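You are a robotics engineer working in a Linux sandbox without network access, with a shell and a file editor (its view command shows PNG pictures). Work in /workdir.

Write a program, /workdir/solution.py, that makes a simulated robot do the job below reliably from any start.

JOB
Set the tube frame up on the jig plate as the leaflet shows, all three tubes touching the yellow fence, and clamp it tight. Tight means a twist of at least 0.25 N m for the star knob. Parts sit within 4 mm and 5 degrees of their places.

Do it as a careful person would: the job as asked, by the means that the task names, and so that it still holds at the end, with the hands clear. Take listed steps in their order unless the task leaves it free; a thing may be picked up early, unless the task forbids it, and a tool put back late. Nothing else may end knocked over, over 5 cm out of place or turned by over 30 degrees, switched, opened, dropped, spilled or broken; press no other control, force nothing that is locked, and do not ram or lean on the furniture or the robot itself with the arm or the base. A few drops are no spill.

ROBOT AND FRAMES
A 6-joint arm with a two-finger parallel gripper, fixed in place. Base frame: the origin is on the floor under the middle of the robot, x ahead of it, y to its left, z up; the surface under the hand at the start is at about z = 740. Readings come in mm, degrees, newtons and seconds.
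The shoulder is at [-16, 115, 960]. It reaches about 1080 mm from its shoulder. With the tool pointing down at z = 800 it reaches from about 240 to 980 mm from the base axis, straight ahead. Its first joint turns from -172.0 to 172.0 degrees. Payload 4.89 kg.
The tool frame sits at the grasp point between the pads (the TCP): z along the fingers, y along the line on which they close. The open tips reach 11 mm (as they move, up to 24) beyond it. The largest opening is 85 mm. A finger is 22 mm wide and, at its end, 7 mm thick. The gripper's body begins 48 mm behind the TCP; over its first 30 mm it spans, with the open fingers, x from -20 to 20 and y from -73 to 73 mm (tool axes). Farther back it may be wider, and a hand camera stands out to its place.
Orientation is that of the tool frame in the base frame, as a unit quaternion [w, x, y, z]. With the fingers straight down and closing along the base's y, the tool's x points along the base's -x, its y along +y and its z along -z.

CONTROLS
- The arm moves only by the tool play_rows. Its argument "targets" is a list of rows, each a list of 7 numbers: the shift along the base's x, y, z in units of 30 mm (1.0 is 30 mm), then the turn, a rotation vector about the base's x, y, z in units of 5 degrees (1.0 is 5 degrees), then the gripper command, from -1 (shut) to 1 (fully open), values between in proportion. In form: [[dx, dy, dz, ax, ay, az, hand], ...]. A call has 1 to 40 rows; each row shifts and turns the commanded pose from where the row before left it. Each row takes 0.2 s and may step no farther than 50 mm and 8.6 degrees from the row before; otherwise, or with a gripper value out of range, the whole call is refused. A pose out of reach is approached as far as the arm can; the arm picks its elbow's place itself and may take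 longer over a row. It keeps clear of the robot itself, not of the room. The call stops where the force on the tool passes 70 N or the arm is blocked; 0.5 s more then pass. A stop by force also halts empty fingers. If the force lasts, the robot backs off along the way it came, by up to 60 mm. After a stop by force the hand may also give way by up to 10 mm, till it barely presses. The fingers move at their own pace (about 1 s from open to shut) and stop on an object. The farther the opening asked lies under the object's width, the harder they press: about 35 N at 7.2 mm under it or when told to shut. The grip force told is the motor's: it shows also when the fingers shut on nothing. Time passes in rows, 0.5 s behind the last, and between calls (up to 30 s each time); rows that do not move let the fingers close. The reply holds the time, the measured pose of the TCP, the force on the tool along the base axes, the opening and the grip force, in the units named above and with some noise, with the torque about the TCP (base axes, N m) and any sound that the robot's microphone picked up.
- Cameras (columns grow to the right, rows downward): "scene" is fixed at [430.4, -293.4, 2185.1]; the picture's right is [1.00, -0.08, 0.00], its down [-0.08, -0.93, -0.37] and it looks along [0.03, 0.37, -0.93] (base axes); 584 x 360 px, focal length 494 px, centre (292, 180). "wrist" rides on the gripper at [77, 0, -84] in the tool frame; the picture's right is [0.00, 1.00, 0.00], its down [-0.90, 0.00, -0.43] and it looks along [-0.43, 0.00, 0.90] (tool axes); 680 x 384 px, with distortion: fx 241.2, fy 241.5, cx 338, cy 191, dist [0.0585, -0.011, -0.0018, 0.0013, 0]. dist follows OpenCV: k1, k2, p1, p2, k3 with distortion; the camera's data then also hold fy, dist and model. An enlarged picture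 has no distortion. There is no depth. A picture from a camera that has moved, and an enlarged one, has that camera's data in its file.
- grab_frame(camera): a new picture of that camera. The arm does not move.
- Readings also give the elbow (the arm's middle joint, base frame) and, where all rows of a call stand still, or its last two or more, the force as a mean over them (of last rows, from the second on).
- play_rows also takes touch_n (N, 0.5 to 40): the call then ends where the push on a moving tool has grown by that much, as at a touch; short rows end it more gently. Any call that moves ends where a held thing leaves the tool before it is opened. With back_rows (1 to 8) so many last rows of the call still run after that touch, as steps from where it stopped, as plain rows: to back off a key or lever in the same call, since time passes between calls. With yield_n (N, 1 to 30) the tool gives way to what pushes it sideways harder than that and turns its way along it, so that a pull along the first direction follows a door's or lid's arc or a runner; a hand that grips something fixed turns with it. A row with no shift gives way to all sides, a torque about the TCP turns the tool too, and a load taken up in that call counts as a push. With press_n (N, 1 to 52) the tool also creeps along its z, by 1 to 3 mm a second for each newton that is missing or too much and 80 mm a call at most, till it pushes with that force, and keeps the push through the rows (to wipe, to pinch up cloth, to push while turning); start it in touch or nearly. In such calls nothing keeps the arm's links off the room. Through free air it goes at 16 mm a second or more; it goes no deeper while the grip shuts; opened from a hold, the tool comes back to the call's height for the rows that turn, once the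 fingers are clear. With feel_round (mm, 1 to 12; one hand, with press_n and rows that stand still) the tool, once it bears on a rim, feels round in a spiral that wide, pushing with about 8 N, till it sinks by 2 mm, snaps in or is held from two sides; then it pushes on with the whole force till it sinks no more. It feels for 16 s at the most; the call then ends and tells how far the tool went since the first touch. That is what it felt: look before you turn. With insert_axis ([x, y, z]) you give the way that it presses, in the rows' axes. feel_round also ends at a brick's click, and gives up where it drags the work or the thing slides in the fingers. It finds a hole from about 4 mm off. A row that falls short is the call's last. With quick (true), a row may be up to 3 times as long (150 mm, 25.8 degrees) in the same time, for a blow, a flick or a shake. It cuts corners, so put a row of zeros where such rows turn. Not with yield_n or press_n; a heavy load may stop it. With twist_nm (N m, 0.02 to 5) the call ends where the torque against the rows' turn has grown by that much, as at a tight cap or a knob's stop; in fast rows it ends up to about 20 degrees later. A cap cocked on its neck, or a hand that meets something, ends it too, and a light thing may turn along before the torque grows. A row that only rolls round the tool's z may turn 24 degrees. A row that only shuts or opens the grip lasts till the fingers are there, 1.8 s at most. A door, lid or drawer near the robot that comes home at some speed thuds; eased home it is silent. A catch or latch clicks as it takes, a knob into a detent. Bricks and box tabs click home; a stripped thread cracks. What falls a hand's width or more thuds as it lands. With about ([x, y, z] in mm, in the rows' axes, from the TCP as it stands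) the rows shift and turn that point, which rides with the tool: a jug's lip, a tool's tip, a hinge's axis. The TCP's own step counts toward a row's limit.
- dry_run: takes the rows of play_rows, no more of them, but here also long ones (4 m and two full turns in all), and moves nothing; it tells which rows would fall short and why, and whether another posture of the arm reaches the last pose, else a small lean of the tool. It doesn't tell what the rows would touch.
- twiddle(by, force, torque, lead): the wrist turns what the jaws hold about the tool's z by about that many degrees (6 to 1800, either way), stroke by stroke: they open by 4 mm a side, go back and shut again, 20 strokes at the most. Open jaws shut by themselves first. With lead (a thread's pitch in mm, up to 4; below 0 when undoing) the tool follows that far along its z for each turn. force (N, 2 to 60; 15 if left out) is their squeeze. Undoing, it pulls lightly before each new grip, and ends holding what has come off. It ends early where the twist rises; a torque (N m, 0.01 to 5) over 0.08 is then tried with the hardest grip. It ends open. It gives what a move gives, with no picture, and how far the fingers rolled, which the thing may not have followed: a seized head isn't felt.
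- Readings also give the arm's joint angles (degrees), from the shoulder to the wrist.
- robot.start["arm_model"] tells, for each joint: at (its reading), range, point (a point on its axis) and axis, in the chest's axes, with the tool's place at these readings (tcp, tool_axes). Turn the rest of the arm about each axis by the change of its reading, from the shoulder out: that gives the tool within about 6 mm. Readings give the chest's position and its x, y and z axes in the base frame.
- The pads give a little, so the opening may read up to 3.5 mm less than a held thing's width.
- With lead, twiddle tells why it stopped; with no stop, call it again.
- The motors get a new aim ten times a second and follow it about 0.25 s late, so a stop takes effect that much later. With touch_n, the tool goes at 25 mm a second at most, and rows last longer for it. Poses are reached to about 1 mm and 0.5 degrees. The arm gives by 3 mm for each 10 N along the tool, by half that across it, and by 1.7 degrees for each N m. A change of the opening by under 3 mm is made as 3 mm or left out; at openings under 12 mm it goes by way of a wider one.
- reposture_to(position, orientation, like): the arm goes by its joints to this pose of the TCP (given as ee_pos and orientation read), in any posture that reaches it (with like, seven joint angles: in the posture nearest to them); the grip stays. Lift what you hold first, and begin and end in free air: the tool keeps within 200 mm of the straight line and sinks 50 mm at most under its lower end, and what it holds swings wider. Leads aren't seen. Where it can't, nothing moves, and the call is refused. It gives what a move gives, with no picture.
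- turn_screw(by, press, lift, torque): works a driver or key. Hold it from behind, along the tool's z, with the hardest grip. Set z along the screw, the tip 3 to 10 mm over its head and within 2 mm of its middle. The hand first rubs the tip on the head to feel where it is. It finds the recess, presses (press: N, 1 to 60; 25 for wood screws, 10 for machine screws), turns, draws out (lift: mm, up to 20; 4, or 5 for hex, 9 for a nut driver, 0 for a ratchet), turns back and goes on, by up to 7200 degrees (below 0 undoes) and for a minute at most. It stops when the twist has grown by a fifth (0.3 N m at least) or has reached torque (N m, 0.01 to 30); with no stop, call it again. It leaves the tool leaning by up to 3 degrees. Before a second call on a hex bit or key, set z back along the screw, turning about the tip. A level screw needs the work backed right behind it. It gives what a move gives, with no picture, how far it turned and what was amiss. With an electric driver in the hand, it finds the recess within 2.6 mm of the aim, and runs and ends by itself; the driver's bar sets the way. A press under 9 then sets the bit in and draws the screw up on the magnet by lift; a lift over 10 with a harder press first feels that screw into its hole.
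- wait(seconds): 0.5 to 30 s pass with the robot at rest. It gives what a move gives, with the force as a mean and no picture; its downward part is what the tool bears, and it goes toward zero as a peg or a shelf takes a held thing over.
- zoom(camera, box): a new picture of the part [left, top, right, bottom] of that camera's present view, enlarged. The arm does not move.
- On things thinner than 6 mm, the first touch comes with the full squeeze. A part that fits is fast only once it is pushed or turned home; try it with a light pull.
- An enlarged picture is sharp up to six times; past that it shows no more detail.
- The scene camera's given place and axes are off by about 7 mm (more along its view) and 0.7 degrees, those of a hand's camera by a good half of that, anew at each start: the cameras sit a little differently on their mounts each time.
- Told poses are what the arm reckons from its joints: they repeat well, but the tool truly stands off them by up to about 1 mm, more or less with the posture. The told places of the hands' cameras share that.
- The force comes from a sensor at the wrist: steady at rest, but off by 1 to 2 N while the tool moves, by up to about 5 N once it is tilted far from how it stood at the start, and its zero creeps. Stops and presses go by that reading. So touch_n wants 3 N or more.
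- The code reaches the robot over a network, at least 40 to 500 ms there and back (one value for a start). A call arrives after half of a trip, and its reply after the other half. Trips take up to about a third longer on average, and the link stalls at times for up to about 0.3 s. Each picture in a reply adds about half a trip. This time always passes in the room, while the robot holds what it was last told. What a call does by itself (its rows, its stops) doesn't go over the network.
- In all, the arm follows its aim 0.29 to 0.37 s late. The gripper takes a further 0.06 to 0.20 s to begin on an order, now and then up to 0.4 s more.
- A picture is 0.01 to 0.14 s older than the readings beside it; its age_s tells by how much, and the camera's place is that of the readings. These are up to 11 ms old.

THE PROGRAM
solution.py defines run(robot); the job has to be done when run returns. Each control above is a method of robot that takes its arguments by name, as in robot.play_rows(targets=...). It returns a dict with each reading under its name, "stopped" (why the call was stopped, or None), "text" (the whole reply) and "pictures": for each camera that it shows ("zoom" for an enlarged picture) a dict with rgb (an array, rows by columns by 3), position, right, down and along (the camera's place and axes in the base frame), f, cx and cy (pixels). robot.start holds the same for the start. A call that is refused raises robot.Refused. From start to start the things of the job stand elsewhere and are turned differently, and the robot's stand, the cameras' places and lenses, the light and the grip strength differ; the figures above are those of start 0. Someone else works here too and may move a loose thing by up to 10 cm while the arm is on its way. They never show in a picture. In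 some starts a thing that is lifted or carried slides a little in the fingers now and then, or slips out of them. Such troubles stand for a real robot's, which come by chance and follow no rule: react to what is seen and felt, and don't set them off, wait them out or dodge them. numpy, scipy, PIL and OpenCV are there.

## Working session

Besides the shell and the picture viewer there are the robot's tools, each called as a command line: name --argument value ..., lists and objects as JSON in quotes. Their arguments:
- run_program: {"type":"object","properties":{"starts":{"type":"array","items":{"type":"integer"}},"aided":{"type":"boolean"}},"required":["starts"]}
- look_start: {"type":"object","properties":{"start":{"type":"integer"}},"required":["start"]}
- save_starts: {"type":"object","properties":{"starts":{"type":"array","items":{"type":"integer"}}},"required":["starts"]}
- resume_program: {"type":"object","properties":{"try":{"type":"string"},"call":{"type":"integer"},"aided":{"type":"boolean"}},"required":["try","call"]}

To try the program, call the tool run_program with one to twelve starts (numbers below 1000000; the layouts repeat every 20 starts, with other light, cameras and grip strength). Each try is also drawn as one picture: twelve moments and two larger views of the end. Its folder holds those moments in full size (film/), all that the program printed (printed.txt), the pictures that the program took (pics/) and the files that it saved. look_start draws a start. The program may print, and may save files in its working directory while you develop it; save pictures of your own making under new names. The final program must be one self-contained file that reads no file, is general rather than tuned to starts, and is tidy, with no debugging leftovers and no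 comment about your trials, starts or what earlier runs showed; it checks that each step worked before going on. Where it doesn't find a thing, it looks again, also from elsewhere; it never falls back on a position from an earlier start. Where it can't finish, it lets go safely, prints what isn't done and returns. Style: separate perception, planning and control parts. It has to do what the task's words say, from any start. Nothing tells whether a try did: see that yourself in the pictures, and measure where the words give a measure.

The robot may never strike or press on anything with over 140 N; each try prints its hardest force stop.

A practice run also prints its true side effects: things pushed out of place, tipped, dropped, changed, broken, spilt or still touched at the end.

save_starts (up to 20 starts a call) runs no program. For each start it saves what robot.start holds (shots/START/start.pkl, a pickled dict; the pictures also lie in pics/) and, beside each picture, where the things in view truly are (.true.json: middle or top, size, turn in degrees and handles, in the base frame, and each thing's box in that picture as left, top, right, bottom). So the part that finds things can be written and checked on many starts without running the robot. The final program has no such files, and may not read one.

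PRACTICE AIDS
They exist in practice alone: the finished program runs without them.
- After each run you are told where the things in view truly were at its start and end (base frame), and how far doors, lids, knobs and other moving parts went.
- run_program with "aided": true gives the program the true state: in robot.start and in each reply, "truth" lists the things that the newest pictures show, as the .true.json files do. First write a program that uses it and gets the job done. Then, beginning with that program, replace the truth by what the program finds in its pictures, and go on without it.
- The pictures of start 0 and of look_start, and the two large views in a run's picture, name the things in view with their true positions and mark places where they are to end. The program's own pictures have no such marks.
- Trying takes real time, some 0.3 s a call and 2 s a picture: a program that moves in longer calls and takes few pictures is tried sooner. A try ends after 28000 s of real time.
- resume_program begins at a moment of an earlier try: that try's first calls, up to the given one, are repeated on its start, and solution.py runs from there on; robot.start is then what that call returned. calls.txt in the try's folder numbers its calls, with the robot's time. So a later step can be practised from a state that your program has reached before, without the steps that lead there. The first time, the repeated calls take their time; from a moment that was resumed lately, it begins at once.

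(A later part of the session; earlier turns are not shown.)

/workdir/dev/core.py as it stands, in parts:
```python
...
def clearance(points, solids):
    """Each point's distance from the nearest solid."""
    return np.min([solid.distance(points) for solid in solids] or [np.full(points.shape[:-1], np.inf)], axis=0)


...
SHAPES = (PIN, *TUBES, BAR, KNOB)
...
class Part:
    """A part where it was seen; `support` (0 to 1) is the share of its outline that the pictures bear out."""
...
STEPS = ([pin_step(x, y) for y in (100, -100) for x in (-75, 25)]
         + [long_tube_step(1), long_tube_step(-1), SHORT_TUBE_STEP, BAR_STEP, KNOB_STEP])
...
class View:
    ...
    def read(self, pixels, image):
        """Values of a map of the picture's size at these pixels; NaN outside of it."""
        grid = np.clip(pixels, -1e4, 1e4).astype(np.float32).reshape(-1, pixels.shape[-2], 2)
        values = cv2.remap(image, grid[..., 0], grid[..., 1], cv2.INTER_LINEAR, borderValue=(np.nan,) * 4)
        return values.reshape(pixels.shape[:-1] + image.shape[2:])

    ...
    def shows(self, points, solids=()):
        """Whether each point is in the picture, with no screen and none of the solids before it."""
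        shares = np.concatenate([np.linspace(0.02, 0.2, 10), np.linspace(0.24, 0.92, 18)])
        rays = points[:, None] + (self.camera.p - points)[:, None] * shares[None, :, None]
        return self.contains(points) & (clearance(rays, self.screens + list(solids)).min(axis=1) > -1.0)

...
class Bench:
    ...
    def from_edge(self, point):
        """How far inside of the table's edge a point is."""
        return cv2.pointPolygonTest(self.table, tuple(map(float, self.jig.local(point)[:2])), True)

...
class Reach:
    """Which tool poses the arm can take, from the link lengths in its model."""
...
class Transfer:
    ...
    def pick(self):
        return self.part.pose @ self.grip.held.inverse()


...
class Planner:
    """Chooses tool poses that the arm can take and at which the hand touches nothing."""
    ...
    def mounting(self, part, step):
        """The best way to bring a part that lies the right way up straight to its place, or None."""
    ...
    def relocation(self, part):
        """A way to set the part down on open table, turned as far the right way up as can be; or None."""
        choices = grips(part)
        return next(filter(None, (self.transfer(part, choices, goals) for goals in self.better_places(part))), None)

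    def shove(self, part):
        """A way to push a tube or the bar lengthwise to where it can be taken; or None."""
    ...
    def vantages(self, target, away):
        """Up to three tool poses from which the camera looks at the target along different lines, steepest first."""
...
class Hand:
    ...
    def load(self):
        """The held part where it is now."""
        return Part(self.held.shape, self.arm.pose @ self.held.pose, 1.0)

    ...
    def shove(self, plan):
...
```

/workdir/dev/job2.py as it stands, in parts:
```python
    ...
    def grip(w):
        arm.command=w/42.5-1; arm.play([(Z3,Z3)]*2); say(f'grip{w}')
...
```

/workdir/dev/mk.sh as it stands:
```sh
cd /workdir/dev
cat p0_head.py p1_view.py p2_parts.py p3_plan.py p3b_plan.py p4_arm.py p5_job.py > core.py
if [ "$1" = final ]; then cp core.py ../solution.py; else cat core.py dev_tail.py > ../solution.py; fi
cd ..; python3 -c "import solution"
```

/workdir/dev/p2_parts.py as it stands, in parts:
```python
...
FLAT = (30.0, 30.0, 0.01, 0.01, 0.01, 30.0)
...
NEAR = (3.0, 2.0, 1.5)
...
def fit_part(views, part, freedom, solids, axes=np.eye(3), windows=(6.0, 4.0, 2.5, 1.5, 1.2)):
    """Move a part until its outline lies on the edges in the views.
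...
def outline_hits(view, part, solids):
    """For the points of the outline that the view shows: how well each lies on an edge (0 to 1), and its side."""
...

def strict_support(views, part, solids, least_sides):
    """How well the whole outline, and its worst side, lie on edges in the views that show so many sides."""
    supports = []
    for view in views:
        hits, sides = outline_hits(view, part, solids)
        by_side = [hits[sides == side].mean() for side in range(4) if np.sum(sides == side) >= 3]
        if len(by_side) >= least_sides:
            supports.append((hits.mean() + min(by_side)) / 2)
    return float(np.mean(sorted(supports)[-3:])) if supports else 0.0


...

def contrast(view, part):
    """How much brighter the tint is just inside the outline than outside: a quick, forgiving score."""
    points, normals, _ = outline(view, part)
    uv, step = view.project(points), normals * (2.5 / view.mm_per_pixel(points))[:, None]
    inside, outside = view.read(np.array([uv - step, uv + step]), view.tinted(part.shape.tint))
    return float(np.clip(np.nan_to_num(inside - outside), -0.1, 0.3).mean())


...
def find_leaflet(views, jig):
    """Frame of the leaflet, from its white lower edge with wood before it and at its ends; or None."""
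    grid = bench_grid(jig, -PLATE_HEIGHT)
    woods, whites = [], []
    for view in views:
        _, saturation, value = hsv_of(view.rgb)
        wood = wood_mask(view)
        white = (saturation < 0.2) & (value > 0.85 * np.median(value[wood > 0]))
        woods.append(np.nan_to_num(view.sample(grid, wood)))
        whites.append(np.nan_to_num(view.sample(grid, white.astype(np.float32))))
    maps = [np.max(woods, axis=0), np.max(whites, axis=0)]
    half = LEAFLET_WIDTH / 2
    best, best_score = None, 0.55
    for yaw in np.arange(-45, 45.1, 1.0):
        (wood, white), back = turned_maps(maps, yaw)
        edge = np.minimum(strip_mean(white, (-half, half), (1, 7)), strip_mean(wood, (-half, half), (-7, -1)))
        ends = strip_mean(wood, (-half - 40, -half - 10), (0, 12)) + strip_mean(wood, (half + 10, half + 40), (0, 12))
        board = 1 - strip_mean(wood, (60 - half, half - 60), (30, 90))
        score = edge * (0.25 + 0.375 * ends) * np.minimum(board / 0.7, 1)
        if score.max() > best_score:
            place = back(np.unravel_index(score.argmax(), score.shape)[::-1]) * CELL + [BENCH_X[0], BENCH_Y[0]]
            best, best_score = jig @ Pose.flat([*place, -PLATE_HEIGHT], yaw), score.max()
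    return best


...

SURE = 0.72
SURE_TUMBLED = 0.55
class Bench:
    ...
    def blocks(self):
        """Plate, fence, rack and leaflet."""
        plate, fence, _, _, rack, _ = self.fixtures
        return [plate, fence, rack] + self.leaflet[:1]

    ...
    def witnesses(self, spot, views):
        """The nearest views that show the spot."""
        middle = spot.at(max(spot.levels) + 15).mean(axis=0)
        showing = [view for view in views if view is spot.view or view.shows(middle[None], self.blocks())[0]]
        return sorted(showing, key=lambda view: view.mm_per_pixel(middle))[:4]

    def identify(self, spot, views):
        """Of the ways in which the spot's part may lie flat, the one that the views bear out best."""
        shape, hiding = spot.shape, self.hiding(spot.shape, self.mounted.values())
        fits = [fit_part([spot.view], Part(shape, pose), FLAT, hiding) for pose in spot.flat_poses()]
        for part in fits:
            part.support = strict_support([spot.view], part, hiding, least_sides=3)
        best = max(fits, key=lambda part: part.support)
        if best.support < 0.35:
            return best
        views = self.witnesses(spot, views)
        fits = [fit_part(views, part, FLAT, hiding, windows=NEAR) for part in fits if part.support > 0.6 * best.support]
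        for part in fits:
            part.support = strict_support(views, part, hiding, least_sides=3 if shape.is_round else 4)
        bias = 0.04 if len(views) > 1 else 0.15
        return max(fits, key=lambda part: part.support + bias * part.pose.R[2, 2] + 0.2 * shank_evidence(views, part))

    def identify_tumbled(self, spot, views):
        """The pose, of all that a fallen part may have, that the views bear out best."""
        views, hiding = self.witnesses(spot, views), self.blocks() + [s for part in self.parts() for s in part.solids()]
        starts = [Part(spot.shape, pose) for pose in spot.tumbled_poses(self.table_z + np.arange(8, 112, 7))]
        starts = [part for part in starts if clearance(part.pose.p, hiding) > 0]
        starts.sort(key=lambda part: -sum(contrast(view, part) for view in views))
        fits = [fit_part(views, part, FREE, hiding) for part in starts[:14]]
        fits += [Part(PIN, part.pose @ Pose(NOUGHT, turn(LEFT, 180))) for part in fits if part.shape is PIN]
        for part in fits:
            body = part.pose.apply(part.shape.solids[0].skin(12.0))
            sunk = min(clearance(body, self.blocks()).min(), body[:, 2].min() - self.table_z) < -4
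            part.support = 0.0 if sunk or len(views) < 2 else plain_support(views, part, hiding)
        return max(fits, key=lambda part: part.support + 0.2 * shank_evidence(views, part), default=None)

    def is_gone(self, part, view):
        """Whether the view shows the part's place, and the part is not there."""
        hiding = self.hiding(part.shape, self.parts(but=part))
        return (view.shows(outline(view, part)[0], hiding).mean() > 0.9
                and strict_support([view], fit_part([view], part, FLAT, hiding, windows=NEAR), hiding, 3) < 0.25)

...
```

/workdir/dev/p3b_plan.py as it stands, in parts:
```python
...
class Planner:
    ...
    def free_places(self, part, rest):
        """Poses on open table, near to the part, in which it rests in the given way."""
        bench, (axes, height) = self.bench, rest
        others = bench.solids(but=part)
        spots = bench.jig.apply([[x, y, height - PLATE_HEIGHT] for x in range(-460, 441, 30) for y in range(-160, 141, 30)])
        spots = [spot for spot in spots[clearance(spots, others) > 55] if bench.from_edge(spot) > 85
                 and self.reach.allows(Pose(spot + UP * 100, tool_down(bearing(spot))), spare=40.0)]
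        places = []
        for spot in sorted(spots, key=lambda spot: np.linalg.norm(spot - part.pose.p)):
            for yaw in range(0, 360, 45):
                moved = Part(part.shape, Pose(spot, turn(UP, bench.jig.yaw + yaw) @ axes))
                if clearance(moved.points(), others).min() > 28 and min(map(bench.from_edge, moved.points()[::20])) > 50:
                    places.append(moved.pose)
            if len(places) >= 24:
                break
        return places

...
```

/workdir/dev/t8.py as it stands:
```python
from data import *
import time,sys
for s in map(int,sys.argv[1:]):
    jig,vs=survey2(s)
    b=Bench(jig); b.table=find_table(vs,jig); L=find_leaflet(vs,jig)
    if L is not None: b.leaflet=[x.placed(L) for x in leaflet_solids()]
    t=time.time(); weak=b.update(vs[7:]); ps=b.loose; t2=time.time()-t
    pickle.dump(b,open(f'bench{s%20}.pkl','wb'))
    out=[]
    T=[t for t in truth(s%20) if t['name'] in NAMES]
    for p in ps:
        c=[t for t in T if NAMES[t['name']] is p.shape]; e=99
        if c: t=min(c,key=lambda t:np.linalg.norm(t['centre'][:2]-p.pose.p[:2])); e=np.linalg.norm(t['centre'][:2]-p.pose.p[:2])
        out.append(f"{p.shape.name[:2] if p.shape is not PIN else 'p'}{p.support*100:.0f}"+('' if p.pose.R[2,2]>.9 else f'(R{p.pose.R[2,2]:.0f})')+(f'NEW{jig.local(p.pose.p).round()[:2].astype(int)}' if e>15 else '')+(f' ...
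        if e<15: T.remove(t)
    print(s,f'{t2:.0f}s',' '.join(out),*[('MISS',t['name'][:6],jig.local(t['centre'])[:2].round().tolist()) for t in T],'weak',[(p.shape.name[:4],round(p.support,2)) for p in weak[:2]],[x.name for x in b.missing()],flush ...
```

```bash
cd /workdir/dev && python3 - <<'EOF'
s=open('p2_parts.py').read()
old=s[s.index('def strict_support'):s.index('def contrast')]
new='''def strict_support(view, part, solids, least_sides=3):
    """Mean of how well the whole outline, and its worst side, lie on edges; 0 if too few sides are shown."""
    hits, sides = outline_hits(view, part, solids)
    by_side = [hits[sides == side].mean() for side in range(4) if np.sum(sides == side) >= 3]
    return float(hits.mean() + min(by_side)) / 2 if len(by_side) >= least_sides else 0.0


def plain_support(views, part, solids, least_points=24):
    """The share of the outline, as far as the views show it, that lies on edges; too few points count against it."""
    hits = np.concatenate([outline_hits(view, part, solids)[0] for view in views])
    return float(hits.sum() / max(len(hits), least_points))


def full_support(views, part, solids):
    """High only if one view shows the part all round, and a second one agrees."""
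    all_round = max(strict_support(view, part, solids, 3 if part.shape.is_round else 4) for view in views)
    return 0.6 * all_round + 0.4 * plain_support(views, part, solids, least_points=110)


'''
s=s.replace(old,new)
s=s.replace("part.support = strict_support([spot.view], part, hiding, least_sides=3)","part.support = strict_support(spot.view, part, hiding)")
s=s.replace("part.support = strict_support(views, part, hiding, least_sides=3 if shape.is_round else 4)","part.support = full_support(views, part, hiding)")
s=s.replace("strict_support([view], fit_part([view], part, FLAT, hiding, windows=NEAR), hiding, 3) < 0.25","strict_support(view, fit_part([view], part, FLAT, hiding, windows=NEAR), hiding) < 0.25")
s=s.replace("part.support = 0.0 if sunk or len(views) < 2 else plain_support(views, part, hiding)","part.support = 0.0 if sunk else plain_support(views, part, hiding, least_points=110)")
s=s.replace('''            return best
        views = self.witnesses''','''            return Part(shape, best.pose, best.support / 2)
        views = self.witnesses''')
s=s.replace("SURE = 0.72","SURE = 0.7")
s=s.replace('''showing = [view for view in views if view is spot.view or view.shows(middle[None], self.blocks())[0]]''','''showing = [view for view in views if view is spot.view or view.shows(middle[None], self.blocks())[0]]''')
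open('p2_parts.py','w').write(s)
EOF
sh mk.sh; export OMP_NUM_THREADS=1 OPENBLAS_NUM_THREADS=1; (python3 t8.py 20 21 22 23 24 25 27 28 29 30 > o1.txt 2>&1 & python3 t8.py 31 32 33 34 35 36 37 38 39 > o2.txt 2>&1; wait); cat o1.txt o2.txt
cat > t12.py <<'EOF'
from data import *
import sys,time
for s in map(int,sys.argv[1:]):
    b=pickle.load(open(f'bench{s}.pkl','rb')); b.mounted={}
    for p in b.loose: p.shape=[x for x in SHAPES if x.name==p.shape.name][0]
    st=pickle.load(open(f'/workdir/shots/{s}/start.pkl','rb')); P=Planner(b,Reach(st)); out=[]; t0=time.time()
    for step in STEPS:
        c=[p for p in b.loose if p.shape is step.shape]
        if not c: out.append('none'); continue
        pl=[(P.mounting(p,step),p) for p in c]; ok=[x for x in pl if x[0]]
        def D(t):
            H=t.grip.held; lean=np.degrees(np.arcsin(t.pick.R[2,0]))
            return f"{t.cost:.1f}"+(f"L{lean:.0f}" if abs(lean)>1 else '')+(f"x{H.p[0]:.0f}" if abs(H.p[0])>3 else '')+(f"o{t.opening-t.grip.width:.0f}" if t.opening-t.grip.width<16 else '')
        if ok:
            t,p=min(ok,key=lambda x:x[0].cost); out.append(p.shape.name[:2]+D(t))
        else:
            p=c[0]; r=P.relocation(p); sv=None if r else P.shove(p)
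            out.append(p.shape.name[:2]+(':RELOC'+D(r)+f't{Part(p.shape,r.goal).tilt:.0f}' if r else f':SHOVE{np.linalg.norm(sv.shift):.0f}' if sv else ':NONE'))
            if r: p.pose=r.goal; out[-1]+='+' if P.mounting(p,step) else '-'
        if len(P.vantages(p.pose.p,170+p.shape.length/2))<3: out[-1]+='!V'
        b.loose.remove(p); b.mounted[step]=Part(p.shape,b.jig@step.place)
    print(s,f'{time.time()-t0:.0f}s',*out,flush=True)
EOF
(python3 t12.py 0 1 2 3 4 5 7 8 9 10 > o1.txt 2>&1 & python3 t12.py 11 12 13 14 15 16 17 18 19 > o2.txt 2>&1; wait); cat o1.txt o2.txt
```

```text
20 13s p98 st97 p97 lo97 p97 p96 cl93 lo93 sh92 weak [('star', 0.55), ('star', 0.42)] []
21 12s lo97 st96 lo96 p96 p84 p83 sh82 cl81 ('MISS', 'stop p', [196.0, -125.0]) weak [('stop', 0.66), ('star', 0.44)] ['stop pin']
22 12s p97 st96 p96 p95 lo95 lo93 cl91 sh89 p84 weak [('star', 0.46), ('star', 0.45)] []
23 13s cl98 p95 p94 lo94 sh91 lo91 p84 st81 p80 weak [('star', 0.6), ('star', 0.48)] []
24 11s lo97 p96 p96 p95 lo95 p94 cl93 st91 sh91 weak [('star', 0.46), ('long', 0.39)] []
25 11s p96 sh95 p94 lo93 lo93 st91 p83 p81(R-0)e7 cl80 weak [('star', 0.52), ('star', 0.47)] []
27 12s st98 sh98 cl96 p96 p96 p92 lo87 p86(R-0)e6 lo73 weak [('star', 0.52), ('star', 0.52)] []
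28 12s st98 cl97 p96 lo95 p95 p95 sh94 lo93 p79(R0)e7 weak [('star', 0.6), ('star', 0.55)] []
29 11s cl99 st98 p97 p96 p95 sh94 lo90 p89 lo88 weak [('star', 0.49), ('star', 0.4)] []
30 11s lo97 st96 lo96 p96 cl93 p93 p92 sh90 p80 weak [('star', 0.47), ('star', 0.46)] []
31 12s p98 p97 lo97 p96 cl96 p94 st94 lo92 sh91 weak [('star', 0.55), ('star', 0.48)] []
32 12s st98 p97 sh96 p95 lo93 cl92 p87 lo86 p80(R0)e6 weak [('star', 0.5), ('star', 0.45)] []
33 12s p98 p97 cl96 sh96 p95 lo94 st92 p83 lo75 weak [('star', 0.51), ('star', 0.41)] []
34 10s p96 p95 sh95 lo94 p93 p93 lo91 cl84 st72 weak [('long', 0.37), ('long', 0.37)] []
35 11s p97 sh96 p95 p95 p95 lo90 cl88 st82 lo77 weak [('star', 0.48), ('star', 0.35)] []
36 11s p98 p97 lo97 lo96 p95 st95 cl94 p92 sh76 weak [('star', 0.58), ('star', 0.43)] []
37 12s st98 p97 lo96 cl95 p95 p94 p92 sh92 lo91 weak [('star', 0.52), ('star', 0.49)] []
38 13s p97 cl95 p94 p93 lo93 p93 lo88 st84 sh83 weak [('star', 0.56), ('star', 0.45)] []
39 10s p97 lo92 p91 cl90 lo89 p89 p86 st83 sh81 weak [('star', 0.55), ('star', 0.5)] []
0 1s st0.1 st0.0 st0.0 st0.1 lo0.4 lo0.4 sh2.8x22 cl0.4 st0.2
1 2s st0.1 st0.0 st0.6o11 none lo0.4 lo0.4 sh1.6 cl:SHOVE36 st0.1
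2 1s st0.0 st0.0 st0.1 st0.1 lo0.4 lo0.8 sh1.6 cl0.3 st0.0
3 1s st0.0 st0.0 st0.0 st0.0 lo0.5 lo0.7 sh1.7 cl0.2 st:RELOC2.6L-12t0+
4 1s st0.0 st0.1 st0.1 st0.1 lo0.4 lo0.4 sh1.7 cl0.5 st0.1
5 3s st0.0 st0.1 st1.1L-12 st:RELOC4.5L38t0+ lo0.4 lo0.4 sh1.9 cl0.7o11 st0.1
7 2s st0.0 st0.1 st0.3 st:RELOC4.6L38t0+ lo0.5 lo0.7 sh1.6 cl0.5 st0.0
8 2s st0.0 st0.1 st0.3 st:RELOC0.6t90- lo0.5 lo0.5 sh1.9 cl0.3 st0.1
9 5s st0.0 st0.1 st0.1 st1.6 lo0.5 lo:RELOC3.3x75t0+ sh1.7 cl0.4 st0.1
10 1s st0.1 st0.0 st0.1 st0.3 lo0.5 lo0.5 sh1.8 cl0.2 st0.1
11 2s st0.1 st0.0 st0.3 st1.4L-12 lo0.6 lo0.6 sh1.5 cl0.3 st0.0
12 4s st0.0 st0.4 st1.6 st:RELOC4.5L-38t0+ lo0.4 lo0.5 sh1.9 cl1.0x-10 st0.2
13 3s st0.0 st0.0 st0.0 st1.6 lo0.7 lo1.4x-12 sh1.8 cl0.4 st0.4
14 1s st0.1 st0.0 st0.2 st2.2L-24 lo0.5 lo0.5 sh1.9 cl0.4 st0.4
15 2s st0.0 st0.0 st0.1 st0.1 lo0.5 lo0.5 sh1.6 cl0.2 st0.2
16 4s st0.0 st0.1 st1.1L-12 st1.6 lo0.5 lo0.5 sh1.8 cl0.3 st0.2
17 2s st0.0 st0.0 st0.0 st1.3o7 lo0.5 lo0.5 sh1.7 cl0.4 st0.1
18 3s st0.0 st0.1 st0.1 st1.6 lo0.4 lo0.4 sh2.0 cl0.5 st0.1
19 3s st0.0 st0.1 st0.4 st1.6 lo0.4 lo0.4 sh1.7 cl0.4 st0.1
```

```bash
cd /workdir/dev && python3 - <<'EOF'
s=open('p3b_plan.py').read()
s=s.replace('''        spots = [spot for spot in spots[clearance(spots, others) > 55] if bench.from_edge(spot) > 85
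                 and''','''        spots = spots[(clearance(spots, others) > 55) & (clearance(spots, bench.leaflet) > 100)]
        spots = [spot for spot in spots if bench.from_edge(spot) > 85
                 and''')
open('p3b_plan.py','w').write(s)
EOF
echo '{"drop":{"stop pin":0.12,"long tube":0.3,"short tube":0.35,"clamp bar":0.5,"star knob":0.5},"most":3}' > cfg.json; sh mk.sh
```

```text
(no output)
```

run_program --starts '[0,1,2,4,5,8,9,12,14,16]' --aided true

```text
start 0: the program ran to its end; ended at 1376 s after 920 calls; force stops 0; side effects: none; picture: runs/020_start0/film.png
truly, at the start (base frame, mm): stop pin middle [685.0, 338.0, 759.0], turned 86.0 degrees; stop pin middle [890.0, 190.0, 759.0], turned -139.0 degrees; stop pin middle [531.0, 5.0, 759.0], turned 137.0 degrees; stop pin middle [727.0, 54.0, 759.0], turned -31.0 degrees; long square tube middle [278.0, 616.0, 755.0], turned 35.0 degrees; long square tube middle [356.0, 430.0, 755.0], turned 33.0 degrees; short square tube middle [504.0, 452.0, 755.0], turned 48.0 degrees; clamp bar middle [805.0, -52.0, 747.0], turned 118.0 degrees; star knob middle [630.0, -73.0, 755.0], turned -168.0 degrees; leaflet middle [785.0, 515.0, 873.0], turned -44.0 degrees
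truly, at the end (base frame, mm): stop pin middle [636.0, 290.0, 769.0], turned 85.0 degrees; stop pin middle [566.0, 361.0, 769.0], turned -179.0 degrees; stop pin middle [845.0, 130.0, 752.0], turned -90.0 degrees; long square tube middle [278.0, 616.0, 755.0], turned 35.0 degrees; long square tube middle [356.0, 430.0, 755.0], turned 33.0 degrees; short square tube middle [504.0, 452.0, 755.0], turned 48.0 degrees; clamp bar middle [805.0, -52.0, 747.0], turned 118.0 degrees; star knob middle [630.0, -73.0, 755.0], turned -168.0 degrees; leaflet middle [785.0, 515.0, 873.0], turned -44.0 degrees
Trying again: the stop pin is not where it should be.
Not done: a stop pin is not in its place; a long tube is not in its place; a long tube is not in its place; a short tube is not in its place; a clamp bar is not in its place; a star knob is not in its place; the star knob is not tight.

start 1: the program ran to its end; ended at 1147 s after 491 calls; force stops 0; side effects: none; picture: runs/020_start1/film.png
truly, at the start (base frame, mm): stop pin middle [669.0, 222.0, 765.0], turned -60.0 degrees; stop pin middle [854.0, 108.0, 759.0], turned -13.0 degrees; stop pin middle [837.0, 339.0, 759.0], turned -119.0 degrees; stop pin middle [787.0, 113.0, 759.0], turned 22.0 degrees; long square tube middle [452.0, 618.0, 755.0], turned -134.0 degrees; long square tube middle [421.0, 690.0, 755.0], turned 52.0 degrees; short square tube middle [256.0, 707.0, 755.0], turned -140.0 degrees; clamp bar middle [756.0, 400.0, 747.0], turned 137.0 degrees; star knob middle [719.0, 166.0, 755.0], turned -8.0 degrees
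truly, at the end (base frame, mm): stop pin middle [566.0, 360.0, 769.0], turned -3.0 degrees; stop pin middle [636.0, 573.0, 769.0], turned 20.0 degrees; stop pin middle [495.0, 431.0, 769.0], turned -49.0 degrees; stop pin middle [707.0, 502.0, 769.0], turned 54.0 degrees; long square tube middle [541.0, 424.0, 779.0], turned -45.0 degrees; long square tube middle [644.0, 527.0, 779.0], turned -45.0 degrees; short square tube middle [533.0, 536.0, 779.0], turned -135.0 degrees; clamp bar middle [619.0, 449.0, 801.0], turned 135.0 degrees; star knob middle [619.0, 449.0, 823.0], turned -11.0 degrees; leaflet middle [901.0, 658.0, 873.0], turned -49.0 degrees
Trying again: a move was cut short (stopped in row 10: the held thing left the tool; the commanded pose is now the measured one).
Trying again: the long tube is not where it should be.
Trying again: a move was cut short (stopped in row 5: the held thing left the tool; the commanded pose is now the measured one).
Trying again: a move was cut short (stopped in row 7: the held thing left the tool; the commanded pose is now the measured one).
Trying again: a move was cut short (stopped in row 9: the held thing left the tool; the commanded pose is now the measured one).
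Trying again: injected drop.
The frame is set up and clamped.

start 2: the program ran to its end; ended at 5344 s after 1636 calls; force stops 0; side effects: fj pin1 on the floor; picture: runs/020_start2/film.png
truly, at the start (base frame, mm): stop pin middle [546.0, 34.0, 759.0], turned 150.0 degrees; stop pin middle [364.0, 210.0, 759.0], turned 179.0 degrees; stop pin middle [918.0, -52.0, 759.0], turned 96.0 degrees; stop pin middle [773.0, -13.0, 759.0], turned -114.0 degrees; long square tube middle [303.0, 348.0, 755.0], turned 53.0 degrees; long square tube middle [360.0, 515.0, 755.0], turned -47.0 degrees; short square tube middle [223.0, 437.0, 755.0], turned 52.0 degrees; clamp bar middle [895.0, 159.0, 747.0], turned 69.0 degrees; star knob middle [756.0, 69.0, 755.0], turned -59.0 degrees
truly, at the end (base frame, mm): stop pin middle [424.0, 219.0, 769.0], turned -177.0 degrees; stop pin middle [566.0, 361.0, 769.0], turned 147.0 degrees; stop pin middle [636.0, 290.0, 769.0], turned -110.0 degrees; long square tube middle [303.0, 348.0, 755.0], turned 53.0 degrees; long square tube middle [360.0, 515.0, 755.0], turned -47.0 degrees; short square tube middle [223.0, 437.0, 755.0], turned 52.0 degrees; clamp bar middle [895.0, 159.0, 747.0], turned 69.0 degrees; star knob middle [756.0, 69.0, 755.0], turned -59.0 degrees
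Trying again: a move was cut short (stopped in row 7: the held thing left the tool; the commanded pose is now the measured one).
Trying again: injected drop.
Trying again: no stop pin is to be seen.
Trying again: no stop pin is to be seen.
Trying again: no stop pin is to be seen.
Trying again: no stop pin is to be seen.
Trying again: no stop pin is to be seen.
Trying again: no stop pin is to be seen.
Trying again: no stop pin is to be seen.
Trying again: no stop pin is to be seen.
Trying again: no stop pin is to be seen.
Trying again: no stop pin is to be seen.
Not done: a stop pin is not in its place; a long tube is not in its place; a long tube is not in its place; a short tube is not in its place; a clamp bar is not in its place; a star knob is not in its place; the star knob is not tight.

start 4: the program ran to its end; ended at 1677 s after 642 calls; force stops 0; side effects: none; picture: runs/020_start4/film.png
truly, at the start (base frame, mm): stop pin middle [457.0, 257.0, 759.0], turned -179.0 degrees; stop pin middle [946.0, 184.0, 759.0], turned -42.0 degrees; stop pin middle [744.0, 422.0, 759.0], turned 162.0 degrees; stop pin middle [936.0, 23.0, 759.0], turned -32.0 degrees; long square tube middle [424.0, 622.0, 755.0], turned 47.0 degrees; long square tube middle [465.0, 570.0, 755.0], turned -128.0 degrees; short square tube middle [312.0, 667.0, 755.0], turned -86.0 degrees; clamp bar middle [821.0, 139.0, 747.0], turned -35.0 degrees; star knob middle [910.0, 305.0, 755.0], turned 20.0 degrees
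truly, at the end (base frame, mm): stop pin middle [565.0, 219.0, 769.0], turned 167.0 degrees; stop pin middle [708.0, 361.0, 769.0], turned -34.0 degrees; stop pin middle [637.0, 431.0, 769.0], turned 176.0 degrees; stop pin middle [495.0, 290.0, 769.0], turned -11.0 degrees; long square tube middle [644.0, 385.0, 779.0], turned -45.0 degrees; long square tube middle [541.0, 282.0, 779.0], turned 135.0 degrees; short square tube middle [532.0, 394.0, 779.0], turned -135.0 degrees; clamp bar middle [618.0, 308.0, 801.0], turned -45.0 degrees; star knob middle [780.0, 267.0, 759.0], turned 21.0 degrees; leaflet middle [823.0, 598.0, 873.0], turned -39.0 degrees
Trying again: the long tube is not where it should be.
Trying again: a tube that was pushed home stops -5 mm short of its place.
Trying again: injected drop.
Trying again: injected drop.
Trying again: injected drop.
Trying again: the star knob is not where it should be.
Trying again: the star knob is not where it should be.
Trying again: the fingers shut to 44 mm on the star knob.
Trying again: the fingers shut to 43 mm on the star knob.
Trying again: the fingers shut to 30 mm on the star knob.
Not done: a star knob is not in its place; the star knob is not tight.

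start 5: the program ran to its end; ended at 1352 s after 490 calls; force stops 0; side effects: none; picture: runs/020_start5/film.png
truly, at the start (base frame, mm): stop pin middle [784.0, 177.0, 752.0], turned -134.0 degrees; stop pin middle [632.0, 200.0, 759.0], turned 76.0 degrees; stop pin middle [880.0, 426.0, 759.0], turned 143.0 degrees; stop pin middle [904.0, 71.0, 759.0], turned 81.0 degrees; long square tube middle [549.0, 613.0, 755.0], turned -137.0 degrees; long square tube middle [378.0, 602.0, 755.0], turned 59.0 degrees; short square tube middle [492.0, 753.0, 755.0], turned -28.0 degrees; clamp bar middle [878.0, 284.0, 747.0], turned -51.0 degrees; star knob middle [818.0, 100.0, 755.0], turned -134.0 degrees
truly, at the end (base frame, mm): stop pin middle [601.0, 325.0, 769.0], turned 13.0 degrees; stop pin middle [672.0, 538.0, 769.0], turned 95.0 degrees; stop pin middle [530.0, 396.0, 769.0], turned 154.0 degrees; stop pin middle [742.0, 467.0, 769.0], turned 118.0 degrees; long square tube middle [679.0, 491.0, 779.0], turned 135.0 degrees; long square tube middle [576.0, 388.0, 779.0], turned -45.0 degrees; short square tube middle [567.0, 500.0, 779.0], turned 45.0 degrees; clamp bar middle [654.0, 414.0, 801.0], turned -45.0 degrees; star knob middle [654.0, 414.0, 823.0], turned -129.0 degrees; leaflet middle [823.0, 702.0, 873.0], turned -50.0 degrees
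Trying again: injected drop.
Trying again: injected drop.
Trying again: injected drop.
Trying again: the clamp bar is not where it should be.
The frame is set up and clamped.

start 8: the program ran to its end; ended at 1081 s after 473 calls; force stops 0; side effects: none; picture: runs/020_start8/film.png
truly, at the start (base frame, mm): stop pin middle [684.0, 150.0, 759.0], turned 121.0 degrees; stop pin middle [591.0, 215.0, 759.0], turned 19.0 degrees; stop pin middle [406.0, 213.0, 759.0], turned -35.0 degrees; stop pin middle [699.0, 324.0, 753.0], turned 28.0 degrees; long square tube middle [448.0, 579.0, 755.0], turned 28.0 degrees; long square tube middle [322.0, 576.0, 755.0], turned 41.0 degrees; short square tube middle [303.0, 737.0, 755.0], turned 141.0 degrees; clamp bar middle [834.0, 154.0, 747.0], turned 56.0 degrees; star knob middle [710.0, 44.0, 755.0], turned -28.0 degrees
truly, at the end (base frame, mm): stop pin middle [531.0, 467.0, 769.0], turned 150.0 degrees; stop pin middle [388.0, 325.0, 769.0], turned 90.0 degrees; stop pin middle [602.0, 396.0, 769.0], turned -11.0 degrees; stop pin middle [460.0, 254.0, 769.0], turned 150.0 degrees; long square tube middle [435.0, 318.0, 779.0], turned -45.0 degrees; long square tube middle [538.0, 421.0, 779.0], turned -45.0 degrees; short square tube middle [427.0, 430.0, 779.0], turned 45.0 degrees; clamp bar middle [512.0, 343.0, 801.0], turned 135.0 degrees; star knob middle [513.0, 343.0, 823.0], turned -15.0 degrees; leaflet middle [738.0, 600.0, 873.0], turned -46.0 degrees
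Trying again: injected drop.
Trying again: the short tube is not where it should be.
Trying again: a move was cut short (stopped in row 8: the held thing left the tool; the commanded pose is now the measured one).
Trying again: injected drop.
Trying again: injected drop.
Trying again: a move was cut short (stopped in row 4: the held thing left the tool; the commanded pose is now the measured one).
The frame is set up and clamped.

start 9: the program ran to its end; ended at 1886 s after 557 calls; force stops 0; side effects: none; picture: runs/020_start9/film.png
truly, at the start (base frame, mm): stop pin middle [553.0, 580.0, 759.0], turned -110.0 degrees; stop pin middle [409.0, 297.0, 759.0], turned 126.0 degrees; stop pin middle [466.0, 232.0, 759.0], turned -7.0 degrees; stop pin middle [511.0, 309.0, 759.0], turned -164.0 degrees; long square tube middle [401.0, 632.0, 755.0], turned 50.0 degrees; long square tube middle [224.0, 569.0, 755.0], turned 56.0 degrees; short square tube middle [246.0, 773.0, 755.0], turned 105.0 degrees; clamp bar middle [673.0, 185.0, 747.0], turned 164.0 degrees; star knob middle [808.0, 390.0, 755.0], turned -88.0 degrees
truly, at the end (base frame, mm): stop pin middle [353.0, 431.0, 769.0], turned -106.0 degrees; stop pin middle [566.0, 503.0, 769.0], turned 139.0 degrees; stop pin middle [495.0, 573.0, 769.0], turned 23.0 degrees; stop pin middle [424.0, 361.0, 769.0], turned -160.0 degrees; long square tube middle [400.0, 424.0, 779.0], turned -45.0 degrees; long square tube middle [503.0, 527.0, 779.0], turned -45.0 degrees; short square tube middle [391.0, 535.0, 779.0], turned 45.0 degrees; clamp bar middle [477.0, 449.0, 801.0], turned 135.0 degrees; star knob middle [477.0, 449.0, 823.0], turned 143.0 degrees; leaflet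 middle [743.0, 686.0, 873.0], turned -46.0 degrees
Trying again: injected drop.
Trying again: there is no room to take the star knob.
The frame is set up and clamped.

start 12: the program ran to its end; ended at 844 s after 301 calls; force stops 0; side effects: none; picture: runs/020_start12/film.png
truly, at the start (base frame, mm): stop pin middle [653.0, 167.0, 759.0], turned -144.0 degrees; stop pin middle [630.0, 65.0, 752.0], turned 117.0 degrees; stop pin middle [770.0, 406.0, 759.0], turned 66.0 degrees; stop pin middle [791.0, 272.0, 759.0], turned -70.0 degrees; long square tube middle [507.0, 496.0, 755.0], turned 65.0 degrees; long square tube middle [401.0, 515.0, 755.0], turned 43.0 degrees; short square tube middle [435.0, 705.0, 755.0], turned 160.0 degrees; clamp bar middle [867.0, 300.0, 747.0], turned -156.0 degrees; star knob middle [921.0, 56.0, 755.0], turned 147.0 degrees
truly, at the end (base frame, mm): stop pin middle [495.0, 290.0, 769.0], turned -132.0 degrees; stop pin middle [566.0, 219.0, 769.0], turned 10.0 degrees; stop pin middle [637.0, 432.0, 769.0], turned 80.0 degrees; stop pin middle [707.0, 361.0, 769.0], turned -7.0 degrees; long square tube middle [541.0, 282.0, 779.0], turned -45.0 degrees; long square tube middle [644.0, 385.0, 779.0], turned -45.0 degrees; short square tube middle [532.0, 393.0, 779.0], turned -135.0 degrees; clamp bar middle [618.0, 308.0, 801.0], turned -45.0 degrees; star knob middle [619.0, 308.0, 823.0], turned 154.0 degrees; leaflet middle [763.0, 629.0, 873.0], turned -44.0 degrees
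The frame is set up and clamped.

start 14: the program ran to its end; ended at 597 s after 343 calls; force stops 0; side effects: none; picture: runs/020_start14/film.png
truly, at the start (base frame, mm): stop pin middle [982.0, 375.0, 759.0], turned 112.0 degrees; stop pin middle [819.0, 232.0, 759.0], turned 12.0 degrees; stop pin middle [801.0, 512.0, 759.0], turned 172.0 degrees; stop pin middle [546.0, 314.0, 759.0], turned -151.0 degrees; long square tube middle [504.0, 660.0, 755.0], turned -120.0 degrees; long square tube middle [400.0, 661.0, 755.0], turned 47.0 degrees; short square tube middle [396.0, 786.0, 755.0], turned -12.0 degrees; clamp bar middle [853.0, 125.0, 747.0], turned -34.0 degrees; star knob middle [702.0, 337.0, 755.0], turned 76.0 degrees
truly, at the end (base frame, mm): stop pin middle [784.0, 434.0, 752.0], turned -86.0 degrees; stop pin middle [636.0, 573.0, 769.0], turned 41.0 degrees; stop pin middle [495.0, 431.0, 769.0], turned 91.0 degrees; stop pin middle [707.0, 502.0, 769.0], turned -167.0 degrees; long square tube middle [504.0, 660.0, 755.0], turned -120.0 degrees; long square tube middle [400.0, 661.0, 755.0], turned 47.0 degrees; short square tube middle [396.0, 786.0, 755.0], turned -12.0 degrees; clamp bar middle [853.0, 125.0, 747.0], turned -34.0 degrees; leaflet middle [821.0, 696.0, 873.0], turned -41.0 degrees
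Trying again: the stop pin is not where it should be.
Trying again: a move was cut short (stopped in row 4: the held thing left the tool; the commanded pose is now the measured one).
Trying again: a move was cut short (stopped in row 18: the held thing left the tool; the commanded pose is now the measured one).
Trying again: there is no room to take the stop pin.
Trying again: there is no room to take the stop pin.
Trying again: there is no room to take the stop pin.
Trying again: injected drop.
Trying again: a move was cut short (stopped in row 4: the held thing left the tool; the commanded pose is now the measured one).
Trying again: there is no room to take the stop pin.
Trying again: there is no room to take the stop pin.
Trying again: there is no room to take the stop pin.
Trying again: there is no room to take the stop pin.
Trying again: there is no room to take the stop pin.
Trying again: there is no room to take the stop pin.
Trying again: there is no room to take the stop pin.
Not done: a stop pin is not in its place; a long tube is not in its place; a long tube is not in its place; a short tube is not in its place; a clamp bar is not in its place; a star knob is not in its place; the star knob is not tight.

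start 16: the program ran to its end; ended at 497 s after 259 calls; force stops 0; side effects: none; picture: runs/020_start16/film.png
truly, at the start (base frame, mm): stop pin middle [1002.0, 188.0, 759.0], turned 23.0 degrees; stop pin middle [857.0, 421.0, 759.0], turned -146.0 degrees; stop pin middle [711.0, 295.0, 759.0], turned 55.0 degrees; stop pin middle [803.0, 488.0, 759.0], turned -168.0 degrees; long square tube middle [506.0, 579.0, 755.0], turned 51.0 degrees; long square tube middle [434.0, 634.0, 755.0], turned 64.0 degrees; short square tube middle [277.0, 664.0, 755.0], turned 122.0 degrees; clamp bar middle [856.0, 169.0, 747.0], turned -52.0 degrees; star knob middle [589.0, 236.0, 755.0], turned -134.0 degrees
truly, at the end (base frame, mm): stop pin middle [530.0, 396.0, 769.0], turned 50.0 degrees; stop pin middle [895.0, 504.0, 752.0], turned 43.0 degrees; long square tube middle [506.0, 579.0, 755.0], turned 51.0 degrees; long square tube middle [434.0, 634.0, 755.0], turned 64.0 degrees; short square tube middle [277.0, 664.0, 755.0], turned 122.0 degrees; clamp bar middle [856.0, 169.0, 747.0], turned -52.0 degrees; star knob middle [589.0, 236.0, 755.0], turned -134.0 degrees; leaflet middle [868.0, 701.0, 873.0], turned -50.0 degrees
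Trying again: a move was cut short (stopped in row 5: the held thing left the tool; the commanded pose is now the measured one).
Trying again: there is no room to take the stop pin.
Trying again: there is no room to take the stop pin.
Trying again: there is no room to take the stop pin.
Trying again: there is no room to take the stop pin.
Trying again: there is no room to take the stop pin.
Trying again: there is no room to take the stop pin.
Trying again: there is no room to take the stop pin.
Trying again: there is no room to take the stop pin.
Trying again: there is no room to take the stop pin.
Trying again: there is no room to take the stop pin.
Trying again: there is no room to take the stop pin.
Trying again: there is no room to take the stop pin.
Trying again: there is no room to take the stop pin.
Trying again: there is no room to take the stop pin.
Not done: a stop pin is not in its place; a long tube is not in its place; a long tube is not in its place; a short tube is not in its place; a clamp bar is not in its place; a star knob is not in its place; the star knob is not tight.
```

```bash
cd /workdir/runs; for s in 16 14 2; do echo "--- $s"; grep -v -E "confirm|sight|hover|^\[[0-9]*\] ==" 020_start$s/log.txt | cut -c1-170 | awk '!/no room|no stop pin/ || c++<1' | head -$((s==14?40:24)); done
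```

```text
--- 16
[24] jig [654.5 413.4 763.9] -44.98
[42] survey [('st', 0.98), ('st', 0.97), ('st', 0.95), ('st', 0.95), ('cl', 0.92), ('lo', 0.92), ('st', 0.9), ('lo', 0.88), ('sh', 0.75)] missing []
[70] inspect stop pin [137.8, 148.4, 2.0] yaw 33.6 tilt 0.0 s0.95
[84] took width 24.8 N 24.7 held [ 0.7  0.  12.8] lean 0 open 41.0
[93] lower 0.1
[96] left stop pin [-75.5, 100.3, 12.1] yaw 45.0 tilt 0.1 s1.00
[102] review 53 0:[-0.5,0.1,0.4]0.0/0.97
[113] inspect stop pin [52.7, 157.7, 2.0] yaw 20.3 tilt 0.0 s0.90
[127] took width 24.8 N 25.5 held [-1.5  0.  13.9] lean 0 open 41.0
[134] lower 13.2
[137] feel_round stopped in row 2: it sank and bears again, or is held from two sides; the commanded pose i
[138] lower -0.1
[141] left stop pin [24.7, 99.6, 11.9] yaw 30.0 tilt 0.4 s1.00
[150] inspect stop pin [405.5, 86.2, 2.0] yaw 49.0 tilt 0.0 s0.98
[161] took width 24.8 N 24.7 held [-0.6 -0.  15.5] lean 12 open 41.0
[173] lower 12.4
[180] feel_round stopped in row 2: it sank and bears again, or is held from two sides; the commanded pose i
[181] lower 0.2
[184] left stop pin [-75.8, -100.0, 12.2] yaw 75.7 tilt 0.5 s1.00
[192] inspect stop pin [123.7, -44.0, 2.0] yaw 44.3 tilt 0.0 s0.93
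[204] took width 24.8 N 25.0 held [ 1.  -0.  26.3] lean 0 open 41.0
[205] TROUBLE a move was cut short (stopped in row 5: the held thing left the tool; the commanded pose is now the measured o width 0.0 [85.8, -65.3, 74.0] yaw -120.4 tilt
[220] tumbled 119 [] missing []
[235] review 123 0:[-0.3,0.2,0.3]0.0/0.97 1:[-0.3,-0.3,0.5]0.0/0.97 2:[-0.3,0.5,0.7]0.0/0.93
--- 14
[24] jig [619.5 448.6 764.7] -45.16
[43] survey [('st', 0.98), ('sh', 0.96), ('st', 0.96), ('st', 0.95), ('st', 0.94), ('lo', 0.93), ('lo', 0.92), ('cl', 0.81), ('st', 0.78)] missing []
[68] inspect stop pin [84.5, 173.7, 2.0] yaw 60.5 tilt 0.0 s0.89
[75] TROUBLE the stop pin is not where it should be width 40.8 [84.3, 174.8, 55.3] yaw -104.3 tilt 179.9
[86] inspect NONE for stop pin [84.5, 173.7, 2.0] yaw 60.5 tilt 0.0 s0.89
[94] inspect stop pin [295.8, -11.4, 2.0] yaw 47.0 tilt 0.0 s0.98
[105] took width 24.4 N 32.4 held [ 1.1  0.  12.9] lean 0 open 41.0
[116] lower 13.9
[120] feel_round stopped in row 2: it sank and bears again, or is held from two sides; the commanded pose i
[122] lower 0.3
[125] left stop pin [-75.3, 100.5, 12.3] yaw 75.1 tilt 0.2 s1.00
[131] review 68 0:[-0.3,-0.3,1.3]0.0/0.96
[137] inspect stop pin [44.3, -146.1, 2.0] yaw 46.5 tilt 0.0 s0.97
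[149] took width 24.8 N 32.8 held [ 1.2  0.  14. ] lean 0 open 41.0
[159] lower 0.5
[162] left stop pin [25.3, 100.1, 12.5] yaw 30.0 tilt 0.2 s1.00
[169] inspect stop pin [309.1, 204.7, 2.0] yaw 48.8 tilt 0.0 s0.98
[179] TROUBLE a move was cut short (stopped in row 4: the held thing left the tool; the commanded pose is now the measured o width 0.0 [305.4, 198.2, 58.3] yaw -116.2 til
[196] review 109 0:[-0.4,-0.2,1.2]0.0/0.97 1:[-0.2,-0.2,1.3]0.0/0.98
[204] inspect stop pin [310.9, 204.5, 2.0] yaw 50.5 tilt 0.0 s0.95
[215] took width 24.8 N 32.9 held [-0.8  0.  19.5] lean 24 open 41.0
[219] TROUBLE a move was cut short (stopped in row 18: the held thing left the tool; the commanded pose is now the measured  width 0.0 [101.4, 31.3, 66.0] yaw -109.6 tilt
[234] review 131 0:[-0.3,-0.0,0.9]0.0/0.95 1:[0.2,0.2,0.7]0.0/0.98
[239] inspect stop pin [131.9, 111.7, -11.5] yaw -157.8 tilt 90.0 s0.82
[239] TROUBLE there is no room to take the stop pin width 85.2 [150.1, 153.4, 83.7] yaw -113.2 tilt 179.7
[250] review 141 0:[-0.5,0.2,0.4]0.0/0.96 1:[-0.0,0.1,0.9]0.0/0.98
[255] inspect stop pin [131.8, 111.7, -11.5] yaw 120.7 tilt 90.0 s0.81
[266] review 151 0:[-0.3,-0.0,0.8]0.0/0.97 1:[0.2,0.2,0.6]0.0/0.97
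[275] inspect stop pin [8.1, 183.8, -11.5] yaw 170.4 tilt 90.0 s0.86
[290] took width 38.0 N 32.3 held [-0.   7.  13.3] lean 90 open 54.0
[302] left stop pin [289.6, 19.7, -11.4] yaw -179.8 tilt 89.9 s1.00
[307] inspect stop pin [131.8, 111.6, -11.5] yaw -140.2 tilt 90.0 s0.83
[317] review 177 0:[-0.4,0.2,0.6]0.0/0.97 1:[0.0,0.2,0.7]0.0/0.98
[323] inspect stop pin [290.2, 20.2, -11.5] yaw 136.4 tilt 90.0 s0.91
[339] took width 24.8 N 32.7 held [ 0.2 -0.  21.2] lean 52 open 41.0
[352] left stop pin [291.2, 51.4, 2.4] yaw 74.5 tilt 0.3 s1.00
[358] inspect stop pin [291.0, 50.4, 2.0] yaw 56.8 tilt 0.0 s0.96
[368] took width 24.8 N 32.0 held [-0.7 -0.  14.1] lean 0 open 41.0
[377] INJECTED drop stop pin [-74.8, -99.7, 49.3] yaw 75.1 tilt 0.2
[377] TROUBLE injected drop width 0.0 [-75.0, -100.5, 63.4] yaw -104.9 tilt 179.8
--- 2
[32] jig [547.9 237.5 764.1] -44.95
[55] survey [('st', 0.97), ('st', 0.97), ('lo', 0.97), ('lo', 0.96), ('st', 0.96), ('cl', 0.96), ('st', 0.94), ('st', 0.88), ('sh', 0.88)] missing []
[84] inspect stop pin [325.6, -45.9, -14.3] yaw 91.5 tilt 88.7 s0.78
[102] took width 24.9 N 21.8 held [-1.9  0.  23.7] lean 52 open 41.0
[114] left stop pin [349.3, -40.9, 3.1] yaw 45.2 tilt 0.1 s1.00
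[121] inspect stop pin [347.3, -42.3, 2.0] yaw 42.4 tilt 0.0 s0.99
[136] took width 24.4 N 22.0 held [ 1.   0.  14.4] lean 0 open 41.0
[139] TROUBLE a move was cut short (stopped in row 7: the held thing left the tool; the commanded pose is now the measured o width 0.0 [269.8, -15.7, 61.9] yaw -143.9 til
[165] inspect stop pin [466.0, 57.0, 2.0] yaw 42.9 tilt 0.0 s0.93
[181] took width 24.9 N 21.4 held [ 0.9  0.  13.9] lean 0 open 41.0
[196] lower 0.8
[200] left stop pin [-74.5, 100.2, 12.8] yaw 90.2 tilt 0.1 s1.00
[210] review 87 0:[-0.6,0.2,0.5]0.0/0.94
[219] inspect stop pin [308.1, -28.7, 2.0] yaw 48.3 tilt 0.0 s0.97
[234] took width 24.4 N 21.8 held [-1.3 -0.  14.6] lean 0 open 41.0
[246] lower 0.3
[250] left stop pin [25.3, 99.3, 12.3] yaw 74.7 tilt 0.6 s1.00
[261] inspect stop pin [142.3, -145.0, 2.0] yaw 43.0 tilt 0.0 s0.99
[278] took width 24.4 N 22.5 held [ 0.1  0.  14.2] lean 0 open 41.0
[288] lower 13.1
[293] feel_round stopped in row 2: it sank and bears again, or is held from two sides; the commanded pose i
[294] lower -0.3
[298] left stop pin [-74.1, -100.1, 11.7] yaw 75.2 tilt 0.6 s1.00
[304] inspect stop pin [-111.1, -148.7, 2.0] yaw 44.5 tilt 0.0 s0.98
```

```bash
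cd /workdir/runs && cut -c1-170 020_start0/log.txt | sed -n 18,60p
```

```text
[98] == call 52 mounted 1 loose 8 reviewed square
[106] review 56 0:[-0.1,0.3,-0.0]0.0/0.95
[106] == call 56 mounted 1 loose 8 square
[113] inspect stop pin [256.4, -2.8, 2.0] yaw 34.7 tilt 0.0 s0.97
[117] confirm [0. 0. 0.] 0.0 0.0
[117] TROUBLE the stop pin is not where it should be width 41.2 [256.4, -1.7, 56.2] yaw -145.2 tilt 179.8
[120] == call 64 mounted 1 loose 8 accounted reviewed square
[120] == call 64 mounted 1 loose 8 reviewed square
[130] review 68 0:[-0.4,0.6,-0.2]0.0/0.97
[130] == call 68 mounted 1 loose 8 square
[139] inspect stop pin [24.9, 168.8, 2.0] yaw 45.9 tilt 0.0 s0.95
[144] confirm [0.1 0.2 0. ] -4.8 0.97
[148] confirm [ 0.1 -0.2 -0. ] 3.9 0.95
[150] sight [ 0.   0.1 -0. ] [-0.  0.  0.] 0.67
[151] took width 24.8 N 35.0 held [ 2.2 -0.  14.8] lean 0 open 41.0
[155] sight [0.  0.1 0.1] [0. 0. 0.] 0.71
[156] hover [ 2.7 -0.1  0.2] [-0.3 -0.  -0. ]
[158] sight [ 0.  -0.   0.7] [0. 0. 0.] 0.76
[158] lower 13.2
[163] feel_round stopped in row 2: it sank and bears again, or is held from two sides; the commanded pose i
[164] lower -0.2
[167] left stop pin [25.1, 100.3, 11.8] yaw 44.9 tilt 0.6 s1.00
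[167] confirm [-0.2  0.5  0. ] -7.3 0.98
[167] == call 91 mounted 2 loose 7 square
[179] tumbled 97 [] missing []
[179] inspect NONE for stop pin [256.4, -2.8, 2.0] yaw 34.7 tilt 0.0 s0.97
[179] == call 97 mounted 2 loose 7 accounted square
[179] == call 97 mounted 2 loose 7 square
[187] inspect stop pin [274.6, 209.0, 2.0] yaw 42.5 tilt 0.0 s0.96
[191] confirm [-0.1 -0.2  0. ] -2.8 0.99
[195] confirm [ 0.3 -0.   0. ] 7.6 0.99
[197] sight [0.  0.1 0.2] [-0.  0. -0.] 0.63
[199] took width 24.8 N 34.8 held [-0.5  0.  14. ] lean 0 open 41.0
[208] sight [0.  0.1 0.1] [-0.  0. -0.] 0.62
[209] hover [ 0.6  0.9 -0.2] [-0.1 -0.2 -0.2]
[210] sight [0.  0.1 0.6] [ 0.  0. -0.] 0.59
[210] lower 12.0
[219] feel_round stopped in row 2: it sank and bears again, or is held from two sides; the commanded pose i
[220] lower 0.3
[223] left stop pin [-74.8, -99.7, 12.3] yaw 60.5 tilt 0.4 s1.00
[223] confirm [-0.   0.7  0. ] -0.5 1.0
[223] == call 120 mounted 3 loose 6 square
[232] inspect stop pin [342.3, 53.2, -11.5] yaw 23.0 tilt 90.0 s0.97
```

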